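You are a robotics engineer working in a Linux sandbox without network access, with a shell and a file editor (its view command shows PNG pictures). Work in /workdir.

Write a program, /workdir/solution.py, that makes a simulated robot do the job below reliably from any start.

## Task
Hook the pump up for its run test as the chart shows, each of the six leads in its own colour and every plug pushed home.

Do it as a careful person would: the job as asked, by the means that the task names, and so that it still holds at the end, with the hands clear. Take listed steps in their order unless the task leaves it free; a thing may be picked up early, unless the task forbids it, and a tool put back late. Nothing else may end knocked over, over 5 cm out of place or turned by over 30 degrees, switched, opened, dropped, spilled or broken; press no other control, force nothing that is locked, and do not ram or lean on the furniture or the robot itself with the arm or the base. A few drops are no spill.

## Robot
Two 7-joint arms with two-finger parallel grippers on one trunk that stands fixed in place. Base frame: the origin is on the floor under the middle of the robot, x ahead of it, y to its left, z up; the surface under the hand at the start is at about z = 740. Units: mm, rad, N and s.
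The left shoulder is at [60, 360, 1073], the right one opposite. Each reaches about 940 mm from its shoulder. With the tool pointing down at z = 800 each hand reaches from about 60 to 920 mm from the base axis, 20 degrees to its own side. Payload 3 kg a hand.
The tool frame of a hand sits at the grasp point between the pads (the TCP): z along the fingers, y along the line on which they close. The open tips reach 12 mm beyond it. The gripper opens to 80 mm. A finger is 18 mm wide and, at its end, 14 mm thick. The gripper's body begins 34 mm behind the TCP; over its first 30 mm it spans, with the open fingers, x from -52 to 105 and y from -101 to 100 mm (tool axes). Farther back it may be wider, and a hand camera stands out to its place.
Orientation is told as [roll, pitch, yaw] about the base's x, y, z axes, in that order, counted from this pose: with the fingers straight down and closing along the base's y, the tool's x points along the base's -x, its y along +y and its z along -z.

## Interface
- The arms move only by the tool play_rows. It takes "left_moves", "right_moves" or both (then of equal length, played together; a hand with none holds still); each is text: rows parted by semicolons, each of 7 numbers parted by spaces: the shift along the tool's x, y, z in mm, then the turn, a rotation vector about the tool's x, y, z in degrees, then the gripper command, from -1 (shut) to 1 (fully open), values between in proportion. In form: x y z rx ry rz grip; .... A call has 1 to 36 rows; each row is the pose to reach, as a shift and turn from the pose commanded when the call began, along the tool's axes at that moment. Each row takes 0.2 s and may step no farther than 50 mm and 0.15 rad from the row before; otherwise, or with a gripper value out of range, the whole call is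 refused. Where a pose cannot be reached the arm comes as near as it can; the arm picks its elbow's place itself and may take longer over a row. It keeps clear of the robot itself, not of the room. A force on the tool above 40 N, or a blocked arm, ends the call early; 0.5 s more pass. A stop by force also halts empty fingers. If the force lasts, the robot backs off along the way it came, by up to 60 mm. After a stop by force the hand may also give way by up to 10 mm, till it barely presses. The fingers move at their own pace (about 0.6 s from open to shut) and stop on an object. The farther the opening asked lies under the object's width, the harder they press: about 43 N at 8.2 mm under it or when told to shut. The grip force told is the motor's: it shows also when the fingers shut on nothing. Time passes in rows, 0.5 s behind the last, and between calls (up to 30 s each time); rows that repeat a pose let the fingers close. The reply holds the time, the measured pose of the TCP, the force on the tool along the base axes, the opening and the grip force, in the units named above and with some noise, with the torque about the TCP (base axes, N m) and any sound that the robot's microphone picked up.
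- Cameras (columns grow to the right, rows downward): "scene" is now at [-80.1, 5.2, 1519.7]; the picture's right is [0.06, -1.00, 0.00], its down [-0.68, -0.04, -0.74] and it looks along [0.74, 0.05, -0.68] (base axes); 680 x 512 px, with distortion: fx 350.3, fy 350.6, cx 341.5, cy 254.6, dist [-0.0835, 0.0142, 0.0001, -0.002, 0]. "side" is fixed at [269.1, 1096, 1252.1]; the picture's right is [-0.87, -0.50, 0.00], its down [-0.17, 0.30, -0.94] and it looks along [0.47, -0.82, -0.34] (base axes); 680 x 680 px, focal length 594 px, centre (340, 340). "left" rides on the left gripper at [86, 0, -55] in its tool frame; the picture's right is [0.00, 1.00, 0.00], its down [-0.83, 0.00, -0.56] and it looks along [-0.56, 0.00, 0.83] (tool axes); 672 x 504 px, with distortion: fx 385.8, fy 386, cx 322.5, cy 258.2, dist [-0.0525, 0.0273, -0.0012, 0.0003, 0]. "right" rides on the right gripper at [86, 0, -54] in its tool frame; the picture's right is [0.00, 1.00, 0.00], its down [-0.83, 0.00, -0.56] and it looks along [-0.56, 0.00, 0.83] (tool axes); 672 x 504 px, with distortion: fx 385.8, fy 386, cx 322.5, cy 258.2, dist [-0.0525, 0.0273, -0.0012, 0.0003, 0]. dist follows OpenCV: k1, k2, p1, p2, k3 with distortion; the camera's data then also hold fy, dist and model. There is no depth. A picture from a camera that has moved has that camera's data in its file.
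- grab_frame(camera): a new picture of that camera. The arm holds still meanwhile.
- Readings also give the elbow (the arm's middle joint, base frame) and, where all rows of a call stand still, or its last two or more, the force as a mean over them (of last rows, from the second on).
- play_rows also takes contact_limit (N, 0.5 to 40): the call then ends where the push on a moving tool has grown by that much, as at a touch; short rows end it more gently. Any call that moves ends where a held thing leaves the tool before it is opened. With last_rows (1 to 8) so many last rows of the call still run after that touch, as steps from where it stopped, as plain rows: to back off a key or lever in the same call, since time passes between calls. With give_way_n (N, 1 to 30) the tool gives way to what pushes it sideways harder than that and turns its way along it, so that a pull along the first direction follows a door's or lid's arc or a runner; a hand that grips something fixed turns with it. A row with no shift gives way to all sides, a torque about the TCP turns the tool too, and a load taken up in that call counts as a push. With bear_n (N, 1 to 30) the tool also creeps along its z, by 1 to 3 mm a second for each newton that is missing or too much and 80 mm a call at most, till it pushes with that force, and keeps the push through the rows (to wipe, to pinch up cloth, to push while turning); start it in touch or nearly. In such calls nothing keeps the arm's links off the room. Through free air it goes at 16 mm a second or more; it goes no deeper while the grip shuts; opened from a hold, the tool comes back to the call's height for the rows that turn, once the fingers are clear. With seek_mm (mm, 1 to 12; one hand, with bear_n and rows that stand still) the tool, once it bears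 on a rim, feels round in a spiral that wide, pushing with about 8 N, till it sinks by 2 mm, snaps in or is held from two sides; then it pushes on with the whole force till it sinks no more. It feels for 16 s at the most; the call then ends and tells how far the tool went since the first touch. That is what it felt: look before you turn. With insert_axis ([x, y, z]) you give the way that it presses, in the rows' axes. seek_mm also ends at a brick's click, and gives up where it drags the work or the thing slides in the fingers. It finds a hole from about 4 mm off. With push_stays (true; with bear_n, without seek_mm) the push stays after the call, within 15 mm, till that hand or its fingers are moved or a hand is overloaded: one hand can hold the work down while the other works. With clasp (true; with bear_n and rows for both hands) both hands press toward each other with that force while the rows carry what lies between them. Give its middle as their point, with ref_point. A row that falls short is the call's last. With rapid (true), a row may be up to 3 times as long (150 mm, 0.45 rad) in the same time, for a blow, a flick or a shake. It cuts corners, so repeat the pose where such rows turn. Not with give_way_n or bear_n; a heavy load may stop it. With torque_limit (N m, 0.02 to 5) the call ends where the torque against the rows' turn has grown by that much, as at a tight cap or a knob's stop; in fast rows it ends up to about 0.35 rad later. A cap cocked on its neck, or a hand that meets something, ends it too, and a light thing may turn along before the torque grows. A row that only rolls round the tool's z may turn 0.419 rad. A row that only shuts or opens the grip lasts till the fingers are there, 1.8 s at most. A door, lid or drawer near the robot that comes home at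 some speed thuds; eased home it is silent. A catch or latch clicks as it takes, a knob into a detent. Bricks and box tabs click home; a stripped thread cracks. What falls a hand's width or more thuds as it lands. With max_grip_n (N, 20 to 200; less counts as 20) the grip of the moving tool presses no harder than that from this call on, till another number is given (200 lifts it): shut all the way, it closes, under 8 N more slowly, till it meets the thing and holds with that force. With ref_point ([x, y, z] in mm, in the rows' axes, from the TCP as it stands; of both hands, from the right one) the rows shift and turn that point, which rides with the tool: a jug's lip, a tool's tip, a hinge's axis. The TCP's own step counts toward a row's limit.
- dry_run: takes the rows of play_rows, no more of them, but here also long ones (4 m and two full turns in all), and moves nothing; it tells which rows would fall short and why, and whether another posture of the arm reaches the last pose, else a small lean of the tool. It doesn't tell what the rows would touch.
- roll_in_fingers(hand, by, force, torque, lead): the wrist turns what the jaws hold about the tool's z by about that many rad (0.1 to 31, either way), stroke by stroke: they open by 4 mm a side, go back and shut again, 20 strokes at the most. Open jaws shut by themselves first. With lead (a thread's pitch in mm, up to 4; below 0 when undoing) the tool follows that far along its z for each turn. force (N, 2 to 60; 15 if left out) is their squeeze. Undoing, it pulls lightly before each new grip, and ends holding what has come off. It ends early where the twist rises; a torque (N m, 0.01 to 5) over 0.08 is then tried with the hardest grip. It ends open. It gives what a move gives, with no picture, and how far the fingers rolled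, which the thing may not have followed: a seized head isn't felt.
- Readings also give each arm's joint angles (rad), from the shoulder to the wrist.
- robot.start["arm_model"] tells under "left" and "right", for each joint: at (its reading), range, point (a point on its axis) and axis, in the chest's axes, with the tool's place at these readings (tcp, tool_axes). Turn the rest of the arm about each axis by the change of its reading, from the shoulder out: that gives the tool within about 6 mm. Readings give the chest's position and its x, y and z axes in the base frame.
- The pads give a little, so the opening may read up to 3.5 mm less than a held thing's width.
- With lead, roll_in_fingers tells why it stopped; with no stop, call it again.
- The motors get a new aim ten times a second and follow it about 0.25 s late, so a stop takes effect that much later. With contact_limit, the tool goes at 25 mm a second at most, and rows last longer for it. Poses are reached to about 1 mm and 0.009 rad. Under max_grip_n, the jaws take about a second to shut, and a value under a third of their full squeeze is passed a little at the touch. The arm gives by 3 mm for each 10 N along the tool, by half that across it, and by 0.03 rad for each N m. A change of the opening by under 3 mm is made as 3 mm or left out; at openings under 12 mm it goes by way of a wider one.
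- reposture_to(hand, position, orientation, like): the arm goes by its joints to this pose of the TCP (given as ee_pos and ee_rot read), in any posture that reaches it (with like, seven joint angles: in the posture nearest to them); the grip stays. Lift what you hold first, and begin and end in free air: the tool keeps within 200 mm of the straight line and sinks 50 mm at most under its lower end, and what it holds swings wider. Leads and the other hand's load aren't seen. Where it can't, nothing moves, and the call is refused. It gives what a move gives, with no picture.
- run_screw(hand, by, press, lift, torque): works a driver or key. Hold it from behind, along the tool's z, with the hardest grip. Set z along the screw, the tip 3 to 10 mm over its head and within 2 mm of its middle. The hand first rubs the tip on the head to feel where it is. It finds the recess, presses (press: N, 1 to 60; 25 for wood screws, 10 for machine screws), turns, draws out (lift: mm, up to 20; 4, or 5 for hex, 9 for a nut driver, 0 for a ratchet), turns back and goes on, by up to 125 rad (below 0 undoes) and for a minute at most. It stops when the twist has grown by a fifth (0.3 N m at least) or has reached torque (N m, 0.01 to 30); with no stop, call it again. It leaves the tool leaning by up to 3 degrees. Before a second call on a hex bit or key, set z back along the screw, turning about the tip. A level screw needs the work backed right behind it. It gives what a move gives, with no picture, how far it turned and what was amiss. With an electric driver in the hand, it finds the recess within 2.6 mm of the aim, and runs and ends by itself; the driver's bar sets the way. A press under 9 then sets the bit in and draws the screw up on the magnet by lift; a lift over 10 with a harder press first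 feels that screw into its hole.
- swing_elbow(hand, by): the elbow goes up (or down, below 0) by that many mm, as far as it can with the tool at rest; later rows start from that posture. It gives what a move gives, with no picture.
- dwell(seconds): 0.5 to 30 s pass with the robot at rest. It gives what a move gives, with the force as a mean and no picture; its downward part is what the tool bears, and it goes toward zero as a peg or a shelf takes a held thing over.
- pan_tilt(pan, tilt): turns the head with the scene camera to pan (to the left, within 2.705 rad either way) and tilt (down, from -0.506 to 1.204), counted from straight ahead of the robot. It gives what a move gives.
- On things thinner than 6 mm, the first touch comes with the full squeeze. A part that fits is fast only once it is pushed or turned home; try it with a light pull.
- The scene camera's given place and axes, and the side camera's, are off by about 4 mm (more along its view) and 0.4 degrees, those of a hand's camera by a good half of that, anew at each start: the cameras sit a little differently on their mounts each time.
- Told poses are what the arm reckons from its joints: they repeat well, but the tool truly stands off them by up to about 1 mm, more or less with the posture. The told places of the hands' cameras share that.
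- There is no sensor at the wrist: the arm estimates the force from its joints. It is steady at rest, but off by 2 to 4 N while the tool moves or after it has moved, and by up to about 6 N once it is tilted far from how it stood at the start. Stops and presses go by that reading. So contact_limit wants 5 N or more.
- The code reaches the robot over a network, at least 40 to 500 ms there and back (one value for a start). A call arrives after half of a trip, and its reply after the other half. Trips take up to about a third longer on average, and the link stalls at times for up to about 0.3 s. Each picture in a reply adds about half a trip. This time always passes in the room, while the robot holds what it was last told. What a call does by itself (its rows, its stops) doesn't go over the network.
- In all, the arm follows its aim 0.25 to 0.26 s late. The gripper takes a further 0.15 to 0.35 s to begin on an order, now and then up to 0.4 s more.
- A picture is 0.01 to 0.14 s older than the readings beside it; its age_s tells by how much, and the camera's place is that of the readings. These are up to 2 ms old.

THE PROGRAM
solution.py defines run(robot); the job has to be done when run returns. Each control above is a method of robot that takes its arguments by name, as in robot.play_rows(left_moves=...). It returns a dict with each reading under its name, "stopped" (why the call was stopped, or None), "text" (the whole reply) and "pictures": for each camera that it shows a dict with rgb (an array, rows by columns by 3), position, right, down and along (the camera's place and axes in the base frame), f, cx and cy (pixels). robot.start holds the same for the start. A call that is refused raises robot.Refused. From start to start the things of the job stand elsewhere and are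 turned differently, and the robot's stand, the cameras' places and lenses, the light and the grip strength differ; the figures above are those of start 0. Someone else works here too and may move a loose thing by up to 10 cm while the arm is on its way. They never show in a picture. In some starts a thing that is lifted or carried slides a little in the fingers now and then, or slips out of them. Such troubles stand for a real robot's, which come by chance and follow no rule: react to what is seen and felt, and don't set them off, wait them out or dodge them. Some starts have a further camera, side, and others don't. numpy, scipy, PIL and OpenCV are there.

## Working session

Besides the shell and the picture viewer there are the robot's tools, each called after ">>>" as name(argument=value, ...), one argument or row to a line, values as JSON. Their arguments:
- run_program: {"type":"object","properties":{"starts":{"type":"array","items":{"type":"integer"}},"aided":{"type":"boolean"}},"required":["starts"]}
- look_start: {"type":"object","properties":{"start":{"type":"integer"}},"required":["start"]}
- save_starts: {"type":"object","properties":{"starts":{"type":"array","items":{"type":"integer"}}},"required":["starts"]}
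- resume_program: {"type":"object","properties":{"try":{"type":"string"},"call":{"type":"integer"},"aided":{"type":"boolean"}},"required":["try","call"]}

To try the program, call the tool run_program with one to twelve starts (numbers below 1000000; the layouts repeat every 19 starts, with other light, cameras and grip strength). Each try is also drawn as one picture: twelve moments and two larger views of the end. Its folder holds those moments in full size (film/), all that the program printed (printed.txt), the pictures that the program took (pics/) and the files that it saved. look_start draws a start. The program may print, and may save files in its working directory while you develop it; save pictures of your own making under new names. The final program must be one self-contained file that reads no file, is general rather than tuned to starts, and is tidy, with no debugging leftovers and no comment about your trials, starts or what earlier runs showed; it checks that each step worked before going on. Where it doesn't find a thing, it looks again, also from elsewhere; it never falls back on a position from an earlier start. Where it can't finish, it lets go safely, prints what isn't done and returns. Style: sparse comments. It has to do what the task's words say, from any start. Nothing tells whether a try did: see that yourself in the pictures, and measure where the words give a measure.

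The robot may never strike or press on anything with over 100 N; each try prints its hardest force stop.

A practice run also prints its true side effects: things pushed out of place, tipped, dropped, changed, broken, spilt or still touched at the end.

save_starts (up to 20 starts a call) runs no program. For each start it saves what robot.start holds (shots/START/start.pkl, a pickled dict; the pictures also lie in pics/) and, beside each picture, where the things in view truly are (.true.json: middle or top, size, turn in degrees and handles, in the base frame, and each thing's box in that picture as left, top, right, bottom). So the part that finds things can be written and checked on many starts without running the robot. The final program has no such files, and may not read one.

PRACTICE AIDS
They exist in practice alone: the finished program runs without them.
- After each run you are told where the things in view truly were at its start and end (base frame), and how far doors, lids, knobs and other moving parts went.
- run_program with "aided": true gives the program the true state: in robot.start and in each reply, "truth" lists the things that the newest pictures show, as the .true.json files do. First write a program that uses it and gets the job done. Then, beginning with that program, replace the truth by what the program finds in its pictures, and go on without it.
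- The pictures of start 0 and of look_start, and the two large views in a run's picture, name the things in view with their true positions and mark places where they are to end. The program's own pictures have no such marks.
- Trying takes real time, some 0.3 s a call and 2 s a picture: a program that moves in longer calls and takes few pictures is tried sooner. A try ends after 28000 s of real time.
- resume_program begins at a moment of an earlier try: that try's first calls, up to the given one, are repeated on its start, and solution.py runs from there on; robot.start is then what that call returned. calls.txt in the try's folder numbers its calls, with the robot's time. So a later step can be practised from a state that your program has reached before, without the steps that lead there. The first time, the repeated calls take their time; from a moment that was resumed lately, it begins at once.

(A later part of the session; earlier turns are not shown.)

```bash
cd /workdir && cat src/d_bench.py
```

```text
# ---------------------------------------------------------------- the bench from above (rig frame, 1 mm cells)

MAP_FROM, MAP_SHAPE, MAP_Z = vec(-330, -640), (420, 1280), 4.0
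CELLS = np.dstack([*(np.indices(MAP_SHAPE) + MAP_FROM[:, None, None]), np.full(MAP_SHAPE, MAP_Z)])
HUES = {"red": (1.8, 0.48, 0.43), "blue": (0.49, 0.92, 1.67), "green": (0.48, 1.35, 0.7), "yellow": (2, 1.6, 0.53)}
LAID_LENGTH = CORD_LENGTH - 25  # of a cord that hangs from a socket, as seen from above
RIG_PARTS = [cuboid((0, BOX_DEPTH), (a, b), (0, h)) for a, b, h in BOXES] + [cuboid((4, BOX_DEPTH), (-312, 312), (0, 20))]


class Plug:
    """A loose plug: where it lies or its cord is lost from sight, where it belongs and how its cord runs."""

    def __init__(self, colour, pose, seen=True, unseen_cord=0, hanging=False):
        self.colour, self.pose, self.seen, self.unseen_cord, self.hanging = colour, pose, seen, unseen_cord, hanging
        self.socket = self.twin = self.other_end = self.anchored = self.course = self.grip = self.crowded = None

    @property
    def boot(self):
        return self.pose.at((BOOT_END, 0, 0))

    @property
    def near_boxes(self):
        """Whether it must be moved before leads hang over it."""
        return self.seen and self.pose.p[0] > -107 and self.grip is None

    def foreseen(self):
        """Roughly where the moved part of its cord will lie once it is plugged in, and how far that drags its twin."""
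        start, end = self.other_end * (1, 1, 0), vec(-38, SOCKETS[self.socket], 0)
        leaving = -FORWARD if self.anchored else unit(self.boot * (1, 1, 0) - start)
        t = np.linspace(0, 1, 30)[:, None]
        for share in range(0, 460, 10):
            kept = 0 if self.anchored else share
            first = start + kept * leaving
            swing = 20 + (share if self.anchored else 0.5 * min(np.linalg.norm(end - first), 250))
            course = first + (end - first) * t * t * (3 - 2 * t) + 3 * swing * t * (1 - t) * ((1 - t) * leaving - t * FORWARD)
            excess = kept + np.linalg.norm(np.diff(course, axis=0), axis=1).sum() - LAID_LENGTH
            if excess > 0:
                break
        return course, excess * leaving * (share == 0 and not self.anchored)


def exposure(places):
    """How surely other leads, once plugged in, would hem in a plug that lies here: from 0 to 2."""
    x, y = places[..., 0], np.abs(places[..., 1])
    return (1 - ramp(y, 150, 320)) * (0.6 + 0.4 * ramp(x, -215, -190)) + ramp(x, -165, -100) * (1 - ramp(y, 320, 380))


def cell_of(points):
    cells = np.rint(np.asarray(points)[..., :2] - MAP_FROM).astype(int)
    return np.clip(cells[..., 0], 0, MAP_SHAPE[0] - 1), np.clip(cells[..., 1], 0, MAP_SHAPE[1] - 1)


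def paint(layer, points, value):
    corners = np.clip(np.rint(points[:, :2] - MAP_FROM), -5000, 5000).astype(np.int32)[:, ::-1]
    cv2.fillConvexPoly(layer, cv2.convexHull(corners), value)


def grown(layer, radius):
    return cv2.dilate(layer, disc(2 * radius + 1))


def ramp(values, low, high):
    return np.clip((values - low) / (high - low), 0, 1)


def crisp(response, least):
    """1 inside things that give this response, 0 on their blurred fringe and elsewhere."""
    peak = grown(np.maximum(response, 1e-3), 4)
    return ramp(response / peak, 0.45, 0.7) * ramp(response, least, least + 0.12)


def seen_behind(view, points):
    """Where on the map this picture shows points that stand above it."""
    return view.eye + (points - view.eye) * (view.eye[2] - MAP_Z) / np.maximum(view.eye[2] - points[:, 2:], 1)


def from_above(view, things):
    """The picture's log colours on the map's cells, and the cells that these things leave in sight."""
    uv = view.project(CELLS)
    hidden = np.zeros(MAP_SHAPE, np.uint8)
    for part in things + [view.tool.at(part) for part in finger_parts(view.gap)]:
        paint(hidden, seen_behind(view, part), 1)
    colours = np.log(sample(cv2.GaussianBlur(view.rgb, (0, 0), 0.6), uv) + 10)
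    return colours, view.shows(uv) & (grown(hidden, 1) == 0)


def find_front_edge(views):
    """The x of the bench's front edge, from its brown facing; None where it doesn't show."""
    profiles = []
    for view in views:
        colours, seen = from_above(view, [])
        brown = np.ma.array(colours[..., 0] - colours[..., 2], mask=~seen)[:200, 240:-240]
        profiles.append(np.ma.median(brown[:-5] - brown[5:], axis=1).filled(0))
    drop = ndimage.uniform_filter1d(np.mean(profiles, 0), 3)
    return MAP_FROM[0] + np.argmax(drop) + 4 if drop.max() > 0.1 else None


def find_fixtures(views):
    """Cells beside the boxes that show something large, such as the chart."""
    found = np.zeros(MAP_SHAPE, np.uint8)
    for view in views:
        colours, seen = from_above(view, RIG_PARTS)
        tint = colours - np.median(colours[seen & (CELLS[..., 0] > -220)], axis=0)
        odd = seen & (tint.mean(2) + 2 * np.ptp(tint, axis=2) > 0.4) & (CELLS[..., 0] > -150) & (np.abs(CELLS[..., 1]) > 296)
        odd = cv2.morphologyEx(odd.astype(np.uint8), cv2.MORPH_OPEN, disc(7))
        found |= cv2.morphologyEx(cv2.morphologyEx(odd, cv2.MORPH_CLOSE, disc(13)), cv2.MORPH_OPEN, disc(27))
    count, labels, stats, _ = cv2.connectedComponentsWithStats(grown(found, 12))
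    fixtures = np.zeros(MAP_SHAPE, np.uint8)
    for k in range(1, count):
        if stats[k, cv2.CC_STAT_AREA] > 5000:
            outline = CELLS[(labels == k) & (found > 0)]
            paint(fixtures, np.vstack([outline, outline + (400, 0, 0)]), 1)
    return grown(fixtures, 3) > 0


class Survey:
    """What lies where on the bench: a score for each colour in each cell, and the loose plugs."""

    def __init__(self, views, fixtures, edge, plugged):
        self.edge, self.plugged, self.on_bench = edge, plugged, CELLS[..., 0] > edge + 3
        standing = [mouth_of(socket) + cuboid((-44, 0), (-9, 9), (-8, 8)) for socket in plugged]
        tint, nearest = np.zeros((*MAP_SHAPE, 3), np.float32), np.full(MAP_SHAPE, np.inf)
        self.views, self.source = views, np.zeros(MAP_SHAPE, int)
        for k, view in enumerate(views):
            colours, seen = from_above(view, RIG_PARTS + standing)
            seen &= ~fixtures & (CELLS[..., 0] > edge - 18)
            if not seen.any():
                continue
            distance = np.where(seen, np.linalg.norm(CELLS - view.eye, axis=2), np.inf)
            better = distance < nearest
            tint[better] = (colours - self.background(colours, seen))[better]
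            nearest[better], self.source[better] = distance[better], k
        self.seen = np.isfinite(nearest)
        light = tint.mean(2)
        hues = np.log(list(HUES.values()))
        along = (tint - light[..., None]) @ unit(hues - hues.mean(1, keepdims=True)).T.astype(np.float32)
        grey = 1 - ramp(along.max(2), 0.15, 0.35)
        self.scores = {name: crisp(along[..., k], 0.2) * (along.argmax(2) == k) for k, name in enumerate(HUES)}
        self.scores["white"] = crisp(light, 0.2) * grey
        self.scores["black"] = crisp(-light, 0.35) * grey
        self.dim = ramp(-light, 0.08, 0.28) * grey
        self.brass = (crisp(along[..., 3], 0.15) * (along[..., 3] > 0.8 * along.max(2))).astype(np.float32)

    @staticmethod
    def background(colours, seen):
        coarse, known = colours[2::5, 2::5], seen[2::5, 2::5]
        coarse = np.where(known[..., None], coarse, np.median(colours[seen], axis=0))
        smooth = cv2.medianBlur((coarse * 45).astype(np.uint8), 13).astype(np.float32) / 45
        return cv2.resize(cv2.GaussianBlur(smooth, (0, 0), 1.5), MAP_SHAPE[::-1])

    def view_of(self, place):
        return self.views[self.source[cell_of(place)]]

    def likeness(self, colour, places, yaws):
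        """How much like a plug of this colour each place and heading looks."""
        own = self.scores[colour]
        body, pin_weight = (self.dim, 1.0) if colour == "black" else (own, 0.5)
        c, s = np.cos(yaws), np.sin(yaws)

        def mean(layer, xs, ys):
            x, y = (grid.reshape(-1, 1) for grid in np.meshgrid(xs, ys))
            offsets = np.stack([x * c - y * s, x * s + y * c], -1)
            return layer[cell_of(places[:, None, None, :2] + offsets)].mean(1)

        along = range(-12, 13, 3)
        filled = np.minimum(mean(body, along, (-4.5, -2.5)), mean(body, along, (2.5, 4.5)))
        pin = mean(self.brass, range(18, 29, 2), (-1, 0, 1)) - mean(self.brass, (35, 39), (-1, 1))
        spill = mean(own, (-10, 0, 10), (-11, 11)) + mean(own, (19, 23, 27), (-6, 6)) + mean(own, (-19, -25), (-7, 7))
        tail = mean(self.dim, (-17, -19), (-1, 1)) + mean(own, (-26, -29, -32), (-1, 0, 1))
        return (1.5 - pin_weight) * filled + pin_weight * pin + 0.25 * (tail - spill)

    def find_plugs(self, colour, count):
        body = self.dim if colour == "black" else self.scores[colour]
        likely = cv2.filter2D(body.astype(np.float32), -1, disc(11) / disc(11).sum()) > 0.6
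        if colour == "black":
            _, labels, stats, _ = cv2.connectedComponentsWithStats((self.brass > 0.5).astype(np.uint8))
            self.brass[grown((stats[:, 2:4].max(1) > 30)[labels].astype(np.uint8) * (labels > 0), 1) > 0] = 0
            likely &= cv2.dilate(self.brass, np.ones((41, 41))) > 0.8
        places, yaws = CELLS[::2, ::2][likely[::2, ::2]][:3000], np.radians(np.arange(0, 360, 6))
        plugs = []
        for _ in range(count + 3):
            likeness = self.likeness(colour, places, yaws) if len(places) and len(plugs) < count else np.zeros(1)
            if likeness.max() < 1.1:
                break
            at, yaw = np.unravel_index(likeness.argmax(), likeness.shape)
            pose = Pose(vec(*places[at, :2], BODY_FLAT), turned(np.degrees(yaws[yaw])))
            spread = vec(3, 2, 0.01, 0.01, 0.01, 5)
            fitted, share = align([self.view_of(pose.p)], plug_outline(colour), pose, spread, (4, 2.5, 2))
            self.notes.append((colour, round(float(likeness.max()), 2), round(share, 2)))  #dev
            if likeness.max() + share > 1.65:
                plugs.append(Plug(colour, fitted if share > 0.4 else pose))
                paint(self.brass, plugs[-1].pose.at(cuboid((-16, 33), (-7, 7), (0,))), 0)
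            near = np.abs(pose.local(places))
            places = places[(near[:, 0] > 24) | (near[:, 1] > 9)]
        return plugs

    def trace(self, colour, start, end=None):
        """The cord's course, a point each mm, from near start to near end or to as far as it shows."""
        own = ((self.scores[colour] > 0.4) & self.on_bench)[::2, ::2]
        passable = grown(own.astype(np.uint8), 7) > 0
        points, on_cord = CELLS[::2, ::2][passable], own[passable]
        if not on_cord.any():
            return np.zeros((0, 3))
        pairs = KDTree(points).query_pairs(4.6, output_type="ndarray")
        length = np.linalg.norm(points[pairs[:, 0]] - points[pairs[:, 1]], axis=1)
        cost = length * np.where(on_cord[pairs].all(1), 1, 6)
        graph = sparse.coo_matrix((cost, pairs.T), shape=(len(points),) * 2)

        def nearest(place, among):
            return np.argmin(np.where(among, np.linalg.norm(points[:, :2] - place[:2], axis=1), np.inf))

        distance, before = dijkstra(graph, directed=False, indices=nearest(start, on_cord), return_predecessors=True)
        found = on_cord & np.isfinite(distance)
        course = [np.argmax(np.where(found, distance, -1)) if end is None else nearest(end, found)]
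        while before[course[-1]] >= 0:
            course.append(before[course[-1]])
        course = ndimage.gaussian_filter1d(points[course[::-1]], 1.5, axis=0, mode="nearest")
        along = np.append(0, np.cumsum(np.linalg.norm(np.diff(course, axis=0), axis=1)))
        return np.stack([np.interp(np.arange(along[-1] + 1), along, values) for values in course.T], 1)

    def lost_end(self, colour, start):
        """Stands for a plug that doesn't show: where its cord, followed from start, is lost from sight."""
        course = self.trace(colour, start)
        if len(course) < 60:
            return []
        ahead, hanging = unit(course[-1] - course[-12]), course[-1, 0] < self.edge + 15
        pose = Pose(course[-1] - BOOT_END * ahead, turned(heading(ahead)))
        return [Plug(colour, pose, False, np.clip(CORD_LENGTH - len(course), 0, 330 if hanging else 100), hanging)]

    def loose_ends(self, colour):
        """The plugs of this lead that aren't in their sockets yet, from left to right."""
        free = [socket for socket in CHART[colour] if socket not in self.plugged]
        plugs = self.find_plugs(colour, len(free))
        ends = [mouth_of(socket) + (-40, 0, 0) for socket in CHART[colour] if socket in self.plugged]
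        ends += [plug.boot for plug in plugs]
        if len(plugs) < len(free):
            ends = ends or list(self.trace(colour, vec(-120, 0, 0))[-1:])
            plugs += self.lost_end(colour, ends[0]) if ends else []
        plugs.sort(key=lambda plug: -plug.pose.p[1])
        for plug, socket in zip(plugs, free):
            plug.socket, plug.anchored = socket, len(free) == 1
            plug.twin = next((other for other in plugs if other is not plug), None)
            plug.other_end = plug.twin.boot if plug.twin else ends[0]
            plug.course = self.trace(colour, plug.other_end, plug.boot)
        return plugs

    def burden(self, plug):
        """How much the loose leads that lie over its cord would be disturbed if this plug were lifted."""
        cells, load = cell_of(plug.course), 0
        for colour, score in self.scores.items():
            if colour != plug.colour:
                hidden = (score[cells] > 0.5) & (self.scores[plug.colour][cells] < 0.3)
                loose = sum(socket not in self.plugged for socket in CHART[colour])
                load += (0.3 + 0.35 * loose) * np.max(np.flatnonzero(hidden), initial=0) / CORD_LENGTH
        return load

    notes = []  #dev
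```

```bash
cd /workdir && cat src/e_grips.py
```

```text
# ---------------------------------------------------------------- where a hand has room

SIDE_OPENING, END_OPENING = 20.0, 37.0
END_REACH = PAD_TIP + BOOT_RADIUS - 0.2
CLEAR, ON_A_CORD, THROUGH_CORDS = 1.5, 4.6, 8.2  # how deep a hand may reach into the map of heights
ALOFT = 8.0  # there, the height of cords that hang in the air or lie over a plug


def grid(x, y, z):
    return cuboid(np.atleast_1d(x), np.atleast_1d(y), np.atleast_1d(z))


def fingertip_points(opening):
    """The fingertips' lower surface and the space between them, in tool axes."""
    across = np.linspace(-1, 1, round(opening / 2 + FINGER_THICK)) * (opening / 2 + FINGER_THICK)
    return np.vstack([grid((9, 7, 4, 0, -4, -9), across, PAD_TIP), grid((9, -9), across, (8, 3, -4))])


def hand_points(opening):
    """The rest of the hand's lower surface: finger roots, body, rear block, camera and wrist."""
    roots = [grid((-11, 11), side * (opening / 2 + out), z) for side in (1, -1) for out, z in ((20, -14), (27, -25))]
    body = grid((-19, 19), np.linspace(-104, 104, 30), (-37, -65))
    block = [grid(x, (-16, 0, 16), z) for x, z in ((-30, -45.5), (-38, -45.5), (-46, -45.5), (-53, -45.5), (-53, -84))]
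    camera = [grid(x, np.linspace(-15, 15, 5), z) for x, z in ((74, -62), (83, -56), (92.5, -50), (99, -58), (110, -72))]
    wrist = [ring(z, radius, 24)[:, ::-1] for z, radius in ((-115, 86), (-150, 86), (-200, 60), (-260, 60))]
    return np.vstack([*roots, body, *block, *camera, *wrist])


def tip_height(pitch):
    """How high the TCP is when the fingertips stand on the bench."""
    return PAD_HALF * np.sin(np.radians(pitch)) + PAD_TIP * np.cos(np.radians(pitch))


class SideGrip(namedtuple("SideGrip", "turn pitch back")):
    """Along the plug, on the sides of its body, back mm behind its middle."""
    opening, squeeze, gaps = SIDE_OPENING, 200, (9.5, 14.5)

    def on(self, plug):
        x, y, z = plug.at((-self.back, 0, 0))
        raised = z - BODY_FLAT if z > 14 else 0
        return Pose(vec(x, y, tip_height(self.pitch) + raised), tool_axes(heading(plug.R[:, 0]) + self.turn, self.pitch))

    def shifts_up(self, plug):
        """The way that draws the plug back from under whatever may lie on its nose, and lifts it."""
        back = -(PIN_TIP - 6 + self.back) * toward(heading(plug.R[:, 0]))
        back[0] = min(back[0], max(-130 - plug.p[0], 0))
        return [share * back + height * UP for share, height in ((0.2, 8), (0.6, 11), (1, 14), (1, 55))]


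class SkewGrip(SideGrip):
    """Askew on the sides of its body: the closing fingers turn the plug into line."""
    opening = 31.0


class CordGrip(SideGrip):
    """On the cord, just behind the plug."""
    opening, squeeze, gaps = 17.0, 25, (0.8, 5)


class EndGrip(namedtuple("EndGrip", "turn pitch offset")):
    """Across the plug, on the ends of its body above pin and boot: works close to the boxes."""
    opening, squeeze, gaps = END_OPENING, 25, (24, 31)

    def on(self, plug):
        R = tool_axes(heading(plug.R[:, 0]) + self.turn, self.pitch)
        return Pose(plug.p - R @ vec(self.offset, 0, END_REACH), R)

    def shifts_up(self, plug):
        return [vec(-3, 0, 14), vec(-12, 0, 60)]


# Grips to plug in with. The tester is tall enough to meet the hand's rear block, unless the hand leans back further.
PLUGGING_GRIPS = [SideGrip(0, 29, 8), SideGrip(0, 26, 8)]
TESTER_GRIPS = [SideGrip(0, 33, 11), SideGrip(0, 30, 8), SideGrip(0, 27, 10)]

# Grips that only carry.
END_GRIPS = [EndGrip(side * 90 + skew, pitch, offset) for skew in (0, -6, 6, -12, 12)
             for pitch, offset in ((30, 4), (31, 0), (34, -3), (35.3, -5)) for side in (1, -1)]
TOP_GRIPS = [SideGrip(turn, pitch, back) for back in (0, -7, 7, -13, 13) for pitch in (0, 22) for turn in (0, 180)]
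SKEW_GRIPS = [SkewGrip(side * skew, 31, back) for skew in (10, 18, 25, 31) for back in (3, 9) for side in (1, -1)]
CORD_GRIPS = [CordGrip(turn, pitch, 33) for pitch in (0, 22) for turn in (0, 180)]


def square(grip):
    return grip._replace(turn=90 * round(grip.turn / 90))


def footprint(pose, margin=0.0):
    return pose.at(grid((BOOT_END - margin, PIN_TIP + margin), (-BODY_RADIUS - margin, BODY_RADIUS + margin), 0))


class Room:
    """The heights of what stands and lies on the bench."""

    def __init__(self, survey, plugs, plugged, fixtures):
        self.survey, self.plugs = survey, plugs
        tall = np.where(fixtures, 300, 0).astype(np.float32)
        for part in RIG_PARTS[::-1]:
            paint(tall, part, part[:, 2].max())
        for socket in plugged:
            paint(tall, mouth_of(socket) + grid((-48, -1), (-8, 8), 0), SOCKET_Z + 7)
        self.tall = np.where(grown(tall, 1) > 0, grown(tall, 1) + 3, 0)
        self.cords = {colour: (score > 0.5) & survey.on_bench for colour, score in survey.scores.items()}
        beside_others = grown(np.any([self.cords[c] for c in COLOURS if c != "black"], 0).astype(np.uint8), 2)
        self.cords["black"] &= (beside_others == 0) & (grown(self.tall, 7) < 100)
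        self.cord_heights = {colour: cells * np.float32(2 * CORD_RADIUS) for colour, cells in self.cords.items()}
        for socket in plugged:
            colour = COLOUR_OF[socket]
            hanging = self.cords[colour] & (np.linalg.norm(CELLS - mouth_of(socket), axis=2) < 135)
            self.cord_heights[colour][grown(hanging.astype(np.uint8), 1) > 0] = ALOFT

    def heights(self, without_plug=None, without_cord=None):
        low = np.max([heights for colour, heights in self.cord_heights.items() if colour != without_cord], 0)
        if without_plug:
            own = np.zeros(MAP_SHAPE, np.uint8)
            paint(own, footprint(without_plug.pose, 4), 1)
            low[(own > 0) & (self.cords[without_plug.colour] | self.cords["black"])] = 0
            paint(low, footprint(without_plug.pose, 1.5), 0)
            for x in self.covered(without_plug):
                paint(low, without_plug.pose.at(grid((x - 4, x + 4), (-12, 12), 0)), ALOFT)
        for plug in self.plugs:
            if plug is not without_plug:
                paint(low, plug.pose.at(grid((BOOT_END, PIN_TIP), (-2, 2), 0)), 9)
                paint(low, plug.pose.at(grid((-BODY_HALF, BODY_HALF), (-6, 6), 0)), 2 * BODY_FLAT)
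        return np.maximum(low, self.tall)

    @staticmethod
    def intrusion(heights, tool, opening):
        """How deep (mm) the hand in this pose reaches into things."""
        points = tool.at(np.vstack([fingertip_points(opening), hand_points(opening)]))
        under = heights[cell_of(points)]
        depth = np.sort(np.where(under > 0, under - points[:, 2], 0))
        return max(depth[-2], depth[-1] - 4, 0)

    def passable(self, rows):
        return all(self.intrusion(self.tall, row, END_OPENING) == 0 for row in rows)

    def grips_for(self, pose, grips, heights, allowed=CLEAR):
        return [g for g in grips if self.intrusion(heights, g.on(pose), g.opening) < allowed]

    def best_grip(self, plug, grips):
        """The first of these grips that has room at this plug, if any, and whether cords lie in its way."""
        heights = self.heights(plug)
        for allowed in CLEAR, ON_A_CORD:
            for grip in self.grips_for(plug.pose, grips, heights, allowed):
                return grip, allowed > CLEAR
        return None, True

    def pinches(self, plug, within):
        """Places along the plug's cord and hand poses that have room to pinch it there, from the plug back."""
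        heights, course = self.heights(None, plug.colour), plug.course
        along = len(course) - 16
        while along > max(len(course) - within, 30):
            found = False
            if course[along, 0] > self.survey.edge + 14 and self.cords[plug.colour][cell_of(course[along])]:
                yaw = heading(course[along + 7] - course[along - 7])
                for turn, pitch in ((0, 0), (180, 0), (0, 22), (180, 22), (30, 20), (-30, 20), (150, 20), (-150, 20)):
                    tool = Pose(vec(*course[along, :2], tip_height(pitch)), tool_axes(yaw + turn, pitch))
                    if self.intrusion(heights, tool, CordGrip.opening + 3) < CLEAR:
                        found = True
                        yield along, tool
            along -= 40 if found else 5

    def covered(self, plug):
        """The places along a plug's body over which another lead's cord lies."""
        view, scores, along = self.survey.view_of(plug.pose.p), self.survey.scores, np.arange(-12, 13)
        on_top, beside = (cell_of(seen_behind(view, plug.pose.at(grid(x, y, BODY_FLAT / 2))))
                          for x, y in ((along, (-2, 0, 2)), (np.arange(-26, 27), (-11, -9, 9, 11))))
        places = set()
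        for score in scores.values():
            over = (score[on_top] > 0.5) & (scores[plug.colour][on_top] <= 0.5)
            if over.sum() > 6 and np.sum(score[beside] > 0.5) > 6:
                places.update(along[over.reshape(-1, 3).any(1)])
        return places

    def harm(self, plug, course):
        """How many other plugs would be hemmed in by this one in its socket, with its cord on this course."""
        if plug.anchored:
            course = np.vstack([course, course * (0.7, 1, 1)])
        harm = 0
        for neighbour in self.plugs:
            if neighbour.colour != plug.colour:
                now, then = (np.linalg.norm((run - neighbour.pose.p)[:, :2], axis=1).min(initial=99)
                             for run in (plug.course, course))
                x, y, _ = neighbour.pose.at((-25, 0, 0))
                harm += max(ramp(now, 12, 55) - ramp(then, 12, 55), 0) + 0.4 * (x > -157 and abs(y - SOCKETS[plug.socket]) < 40)
        return harm

    def overlaying(self, plug, places, ahead):
        """A cost for each of these places and directions, by how near its cord would run to other leads' plugs."""
        bend = places - 110 * ahead
        trail = np.concatenate([np.linspace(places - 25 * ahead, bend, 10), np.linspace(bend, plug.other_end, 36)[:24]])
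        cost = np.zeros(len(places))
        for neighbour in self.plugs:
            if neighbour.colour != plug.colour:
                nearest = np.linalg.norm((trail - neighbour.pose.p)[..., :2], axis=2).min(0)
                cost += 0.03 * np.maximum(32 - nearest, 0) + 0.08 * np.maximum(18 - nearest, 0)
        return cost

    def crowding(self, heights, places, ahead):
        """A cost for each of these places and directions, by how near other things would be to a plug there."""
        to_cord, to_plug = (ndimage.distance_transform_edt(heights < level) for level in (1, 8))
        along = places[:, None] + np.arange(-24, 31, 6)[:, None] * ahead[:, None]
        return (0.11 * np.maximum(30 - to_cord[cell_of(along[:, :7])].min(1), 0)
                + 0.4 * np.maximum(30 - to_plug[cell_of(along)].min(1), 0) + 9 * ~self.survey.seen[cell_of(places)])
```

```bash
cd /workdir && cat src/f_hands.py
```

```text
# ---------------------------------------------------------------- handling a plug

CARRY_X, CARRY_Z, CARRY_STEP = -118.0, 92.0, 18
HOME_DEPTH = PIN_TIP - BODY_HALF - 0.5
PROUD = HOME_DEPTH - 1.4
ARM_STIFFNESS, ARM_STIFFNESS_ACROSS = 3.2, 6.0  # N/mm
ROCKING = [(0, pitch, yaw) for pitch, yaw in ((2, 0), (3.5, 0), (0, 0), (-3.5, 0), (0, 0), (0, 2), (0, -2), (0, 0), (0, 0))]


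def hover_over(tool):
    return [tool.moved((-15, 0, 165)), tool.moved((-12, 0, 50))]


def look_closely(arm, plug):
    """The plug's pose from the hand that hovers over it."""
    view = arm.look()
    offsets = (0, 0, 0, 0), (4, 0, 0, 0), (-4, 0, 0, 0), (0, 0, 3, 0), (0, 0, 2, np.radians(30))
    guesses = [plug.pose.nudged(vec(*offset, 0, 0)) for offset in offsets]
    pose, share = best_fit(view, plug.colour, guesses, vec(2, 2, 1.3, 6, 3, 3), (12, 6, 3, 2))
    if share < 0.45 and plug.colour != "black":
        tip = plug.pose.at((PIN_TIP, 0, 0))
        tail_up = [plug.pose.swung(tip, np.radians(tilt) * plug.pose.R[:, 1]).moved(ahead * plug.pose.R[:, 0] - 4 * UP)
                   for tilt in (18, 28, 38) for ahead in (-6, 0, 6)]
        pose, share = best_fit(view, plug.colour, tail_up, vec(3, 3, 2, 10, 5, 6), (14, 7, 3, 2))
        share -= 0.1
    note("close", keep("close", view=view, pose=pose, colour=plug.colour), pose, share, plug.pose.local(pose.p))  #dev
    if share < (0.4 if plug.colour == "black" else 0.45):
        raise Setback("the plug isn't where it was seen")
    return pose


def holds(arm, grip):
    return grip.gaps[0] < arm.gap < grip.gaps[1]


def take(arm, plug, grip, above_cords=False):
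    """Grips the plug that the hand hovers over; returns its pose in the hand."""
    pose = look_closely(arm, plug)
    rest = arm.touch_down(grip.on(pose), 3 if isinstance(grip, EndGrip) else 4)
    if above_cords and rest < 2.2:
        arm.go(arm.pose.moved((0, 0, 3)))
    arm.set_fingers(0, max_grip_n=grip.squeeze)
    note("took", grip, "rest", rest, "z", arm.pose.p[2] - grip.on(pose).p[2], "gap", arm.gap, "above" * above_cords)  #dev
    if not holds(arm, grip):
        raise Setback("the fingers didn't close on the plug")
    return arm.pose.inverse().then(pose)


def take_cord(arm, colour, tool):
    """Pinches the cord that the hand hovers over, near this pose."""
    view = arm.look()
    shifts = np.arange(-16, 17)[:, None] * tool.R[:, 1]
    strip = vec(*tool.p[:2], CORD_RADIUS + 1) + np.arange(-4, 5)[:, None] * np.cross(tool.R[:, 1], UP)
    profile = sample(view.feature(colour), view.project(shifts[:, None] + strip)).mean(1)
    ridge = ndimage.uniform_filter1d(profile - np.median(profile), 3) * (1 - np.linalg.norm(shifts, axis=1) / 30)
    note("cord", keep("cord", view=view, tool=tool, colour=colour), ridge.max(), ridge.argmax() - 16)  #dev
    if ridge.max() < 0.08:
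        raise Setback("the cord isn't where it was seen")
    arm.touch_down(tool.moved(shifts[ridge.argmax()]), 4)
    arm.set_fingers(0, max_grip_n=CordGrip.squeeze)
    note("pinched", arm.pose.p[2] - tool.p[2], arm.gap)  #dev
    if not holds(arm, CordGrip):
        raise Setback("the fingers didn't close on the cord")


def way_by_cord(plug, along, tool, place):
    """From the pinch on a cord up till its plug dangles, over this place, and down so that the plug lies over."""
    tail, ahead = len(plug.course) - along + plug.unseen_cord - BOOT_END, place.R[:, 0]
    R = turned(heading(ahead) - heading(plug.course[along + 7] - plug.course[along - 7])) @ tool.R
    lift, leash = (tail + 35) * UP, along - 10 if plug.anchored else np.inf
    clear = Pose(vec(plug.course[-1, 0] - 28, plug.course[-1, 1], tool.p[2]), tool.R) if plug.hanging else tool
    landing = [Pose(place.p - (15 + back * tail) * ahead + height * lift + 20 * (1 - height) * UP, R)
               for back, height in ((0, 1), (0.55, 0.62), (0.9, 0))]
    way = [clear.moved(40 * UP), clear.moved(lift), *landing]
    slack = [min(leash - np.linalg.norm(pose.p - plug.other_end), 0) for pose in way]
    return [tool.moved(25 * UP)] + [pose.moved(s * unit(pose.p - plug.other_end)) for pose, s in zip(way, slack)]


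def put_down(arm, pose, opening):
    arm.go(pose.moved((0, 0, 35)), step=CARRY_STEP)
    arm.touch_down(pose, 1)
    arm.set_fingers(opening)
    arm.go(arm.aim.moved((0, 0, 25)), arm.aim.moved((-12, 0, 90)))


def see_in_hand(arm, view, colour, held, anew):
    """The pose of the gripped plug in the hand, or None if the picture doesn't show it well."""
    if not holds(arm, SideGrip):
        raise Setback("the plug slipped out")
    pose = view.tool.then(held)
    guesses = [pose]
    if anew:
        across = view.tool.R[:, 1]
        level = turned(heading(across) - 90, np.degrees(np.arcsin(pose.R[2, 0])), 30 if arm.gap < 11.4 else 0)
        pose = Pose(pose.p - across * view.tool.local(pose.p)[1], level)
        pivot = pose.at((-8, 0, 0))
        guesses = [pose.swung(pivot, -np.radians(tilt) * across).moved((0, 0, drop))
                   for drop in (0, -2.5) for tilt in (0, 7, -7, 14)]
    if colour == "black":
        pose, share = fit_black_from_behind(view, pose)
    else:
        pose, share = best_fit(view, colour, guesses, vec(1, 0.5, 1.2, 4, 4, 1.2), (7, 4, 2, 2))
    note("held", keep("held", view=view, pose=pose, colour=colour), pose, share, "gap", arm.gap, truth_near(arm.arms, colour, pose.p))  #dev
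    return view.tool.inverse().then(pose) if share > (0.55 if colour == "black" else 0.42) else None


def sits_well(held):
    return held is not None and 19 < pitch_of(lined_up(held, np.zeros(3), 0)) < 42


def lined_up(held, mouth, depth):
    """The tool pose that has the held plug's pin on the socket's axis, this deep."""
    R = tool_axes(0, 30)
    axis = R @ held.R[:, 0]
    R = turned(0, -np.degrees(np.arcsin(axis[2]))) @ turned(-heading(axis)) @ R
    return Pose(mouth + (depth, 0, 0) - R @ held.at((PIN_TIP, 0, 0)), R)


def pitch_of(tool):
    return np.degrees(np.arcsin(np.clip(-tool.R[2, 0], -1, 1)))


def depth_allowed(held, socket):
    """How deep the pin can go before the hand itself would meet the box."""
    points = lined_up(held, mouth_of(socket), 0).at(np.vstack([hand_points(14), fingertip_points(14)]))
    return -points[points[:, 2] < box_of(socket)[2] + 2, 0].max() - 1.5


def depth_in_socket(view, colour, mouth):
    """How deep the picture shows a plug in this socket, and how well it bears that out."""
    guesses = [Pose(mouth + (depth - PIN_TIP, 0, 0), turned(0, 0, roll)) for depth in (HOME_DEPTH, 11, 6) for roll in (0, 30)]
    pose, share = best_fit(view, colour, guesses, vec(2.5, 1, 0.2, 10, 1, 2), (5, 3, 2))
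    return pose.at((PIN_TIP, 0, 0))[0] - mouth[0], share


class Push:
    """Pushing a held plug into its socket."""

    def __init__(self, arm, held, mouth):
        self.arm, self.held, self.mouth = arm, held, mouth
        self.free_force = arm.force[0]
        arm.arms.snapped = False

    @property
    def depth(self):
        return self.arm.pose.then(self.held).at((PIN_TIP, 0, 0))[0] - self.mouth[0]

    @property
    def force(self):
        return self.free_force - self.arm.force[0]

    def to(self, depth, limit):
        self.arm.move(self.arm.aim.moved((depth - self.depth - max(self.force, 0) / ARM_STIFFNESS, 0, 0)),
                      step=1.6, contact_limit=limit)
        note("push", depth, limit, "->", self.depth, "F", self.force, "snap", self.arm.arms.snapped)  #dev

    def bear(self, force, turns=((0, 0, 0),) * 9, **options):
        """Bears on the plug with this force, turning it about the socket's mouth by these angles."""
        start = self.arm.aim
        self.arm.move(*(start.swung(self.mouth, turn) for turn in np.radians(turns)),
                      bear_n=force, insert_axis=start.R[0].tolist(), **options)
        note("bear", force, options, "->", self.depth, "F", self.force, self.arm.force, "snap", self.arm.arms.snapped)  #dev

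    def start(self, depth):
        """Gets the pin into the hole; tells whether it is in."""
        self.to(depth, 9)
        stuck = self.depth
        if 1 < stuck < depth - 4:
            self.bear(9, ROCKING)
            return self.depth > max(4.5, stuck + 0.5)
        return stuck > 4.5

    def finish(self):
        """Pushes the plug home, harder and harder till it snaps in or slides in the fingers."""
        self.to(HOME_DEPTH + 5, 30)
        for force in (14, 22, 30):
            if not self.arm.arms.snapped and self.force < force - 3 and self.depth < HOME_DEPTH + 2.5:
                self.bear(force, give_way_n=2)
        if not self.arm.arms.snapped and self.depth < HOME_DEPTH - 2:
            self.bear(24, ROCKING)
        return self.arm.arms.snapped

    def let_go(self):
        ease = max(self.force - 5, 0) / ARM_STIFFNESS
        if ease:
            self.arm.arms.play({self.arm: [self.arm.aim.moved((-ease, 0, 0))]}, 45)
        self.arm.set_fingers(SIDE_OPENING)
        self.arm.aim = self.arm.pose


def grip_in_socket(arm, mouth, depth):
    """Takes a deep grip on a plug in its socket, ready for a push; None if there is no plug."""
    plug = Pose(mouth + (depth - PIN_TIP, 0, 0), np.eye(3))
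    tool = Pose(plug.p + (-5.5, 0, 3), tool_axes(0, 38))
    arm.go(tool.moved((-3, 0, 7)), tool, opening=SIDE_OPENING, step=15)
    push, free = Push(arm, arm.pose.inverse().then(plug), mouth), arm.force
    arm.set_fingers(0, max_grip_n=SideGrip.squeeze)
    note("regrip", depth, arm.gap, arm.force - free)  #dev
    if not holds(arm, SideGrip):
        push.let_go()
        return None
    arm.go(arm.aim.moved(np.clip((arm.force - free) * (0, 1, 1) / ARM_STIFFNESS_ACROSS, -3, 3)))
    return push


def pull_and_shed(arm):
    """Draws the gripped plug out and tips it, so that a cord that was caught on its pin slides off."""
    arm.go(arm.aim.moved((-24, 0, 0)), step=2)
    drawn = arm.aim.moved((-40, 0, 8))
    arm.go(drawn, Pose(drawn.p, tool_axes(0, -5)), Pose(drawn.p + (-15, 0, 45), tool_axes(0, -5)),
           drawn.moved((-15, 0, 45)), step=12)


def back_away(arm):
    arm.go(arm.aim.moved((-8, 0, 14)), arm.aim.moved((-35, 0, 70)), step=25)
```

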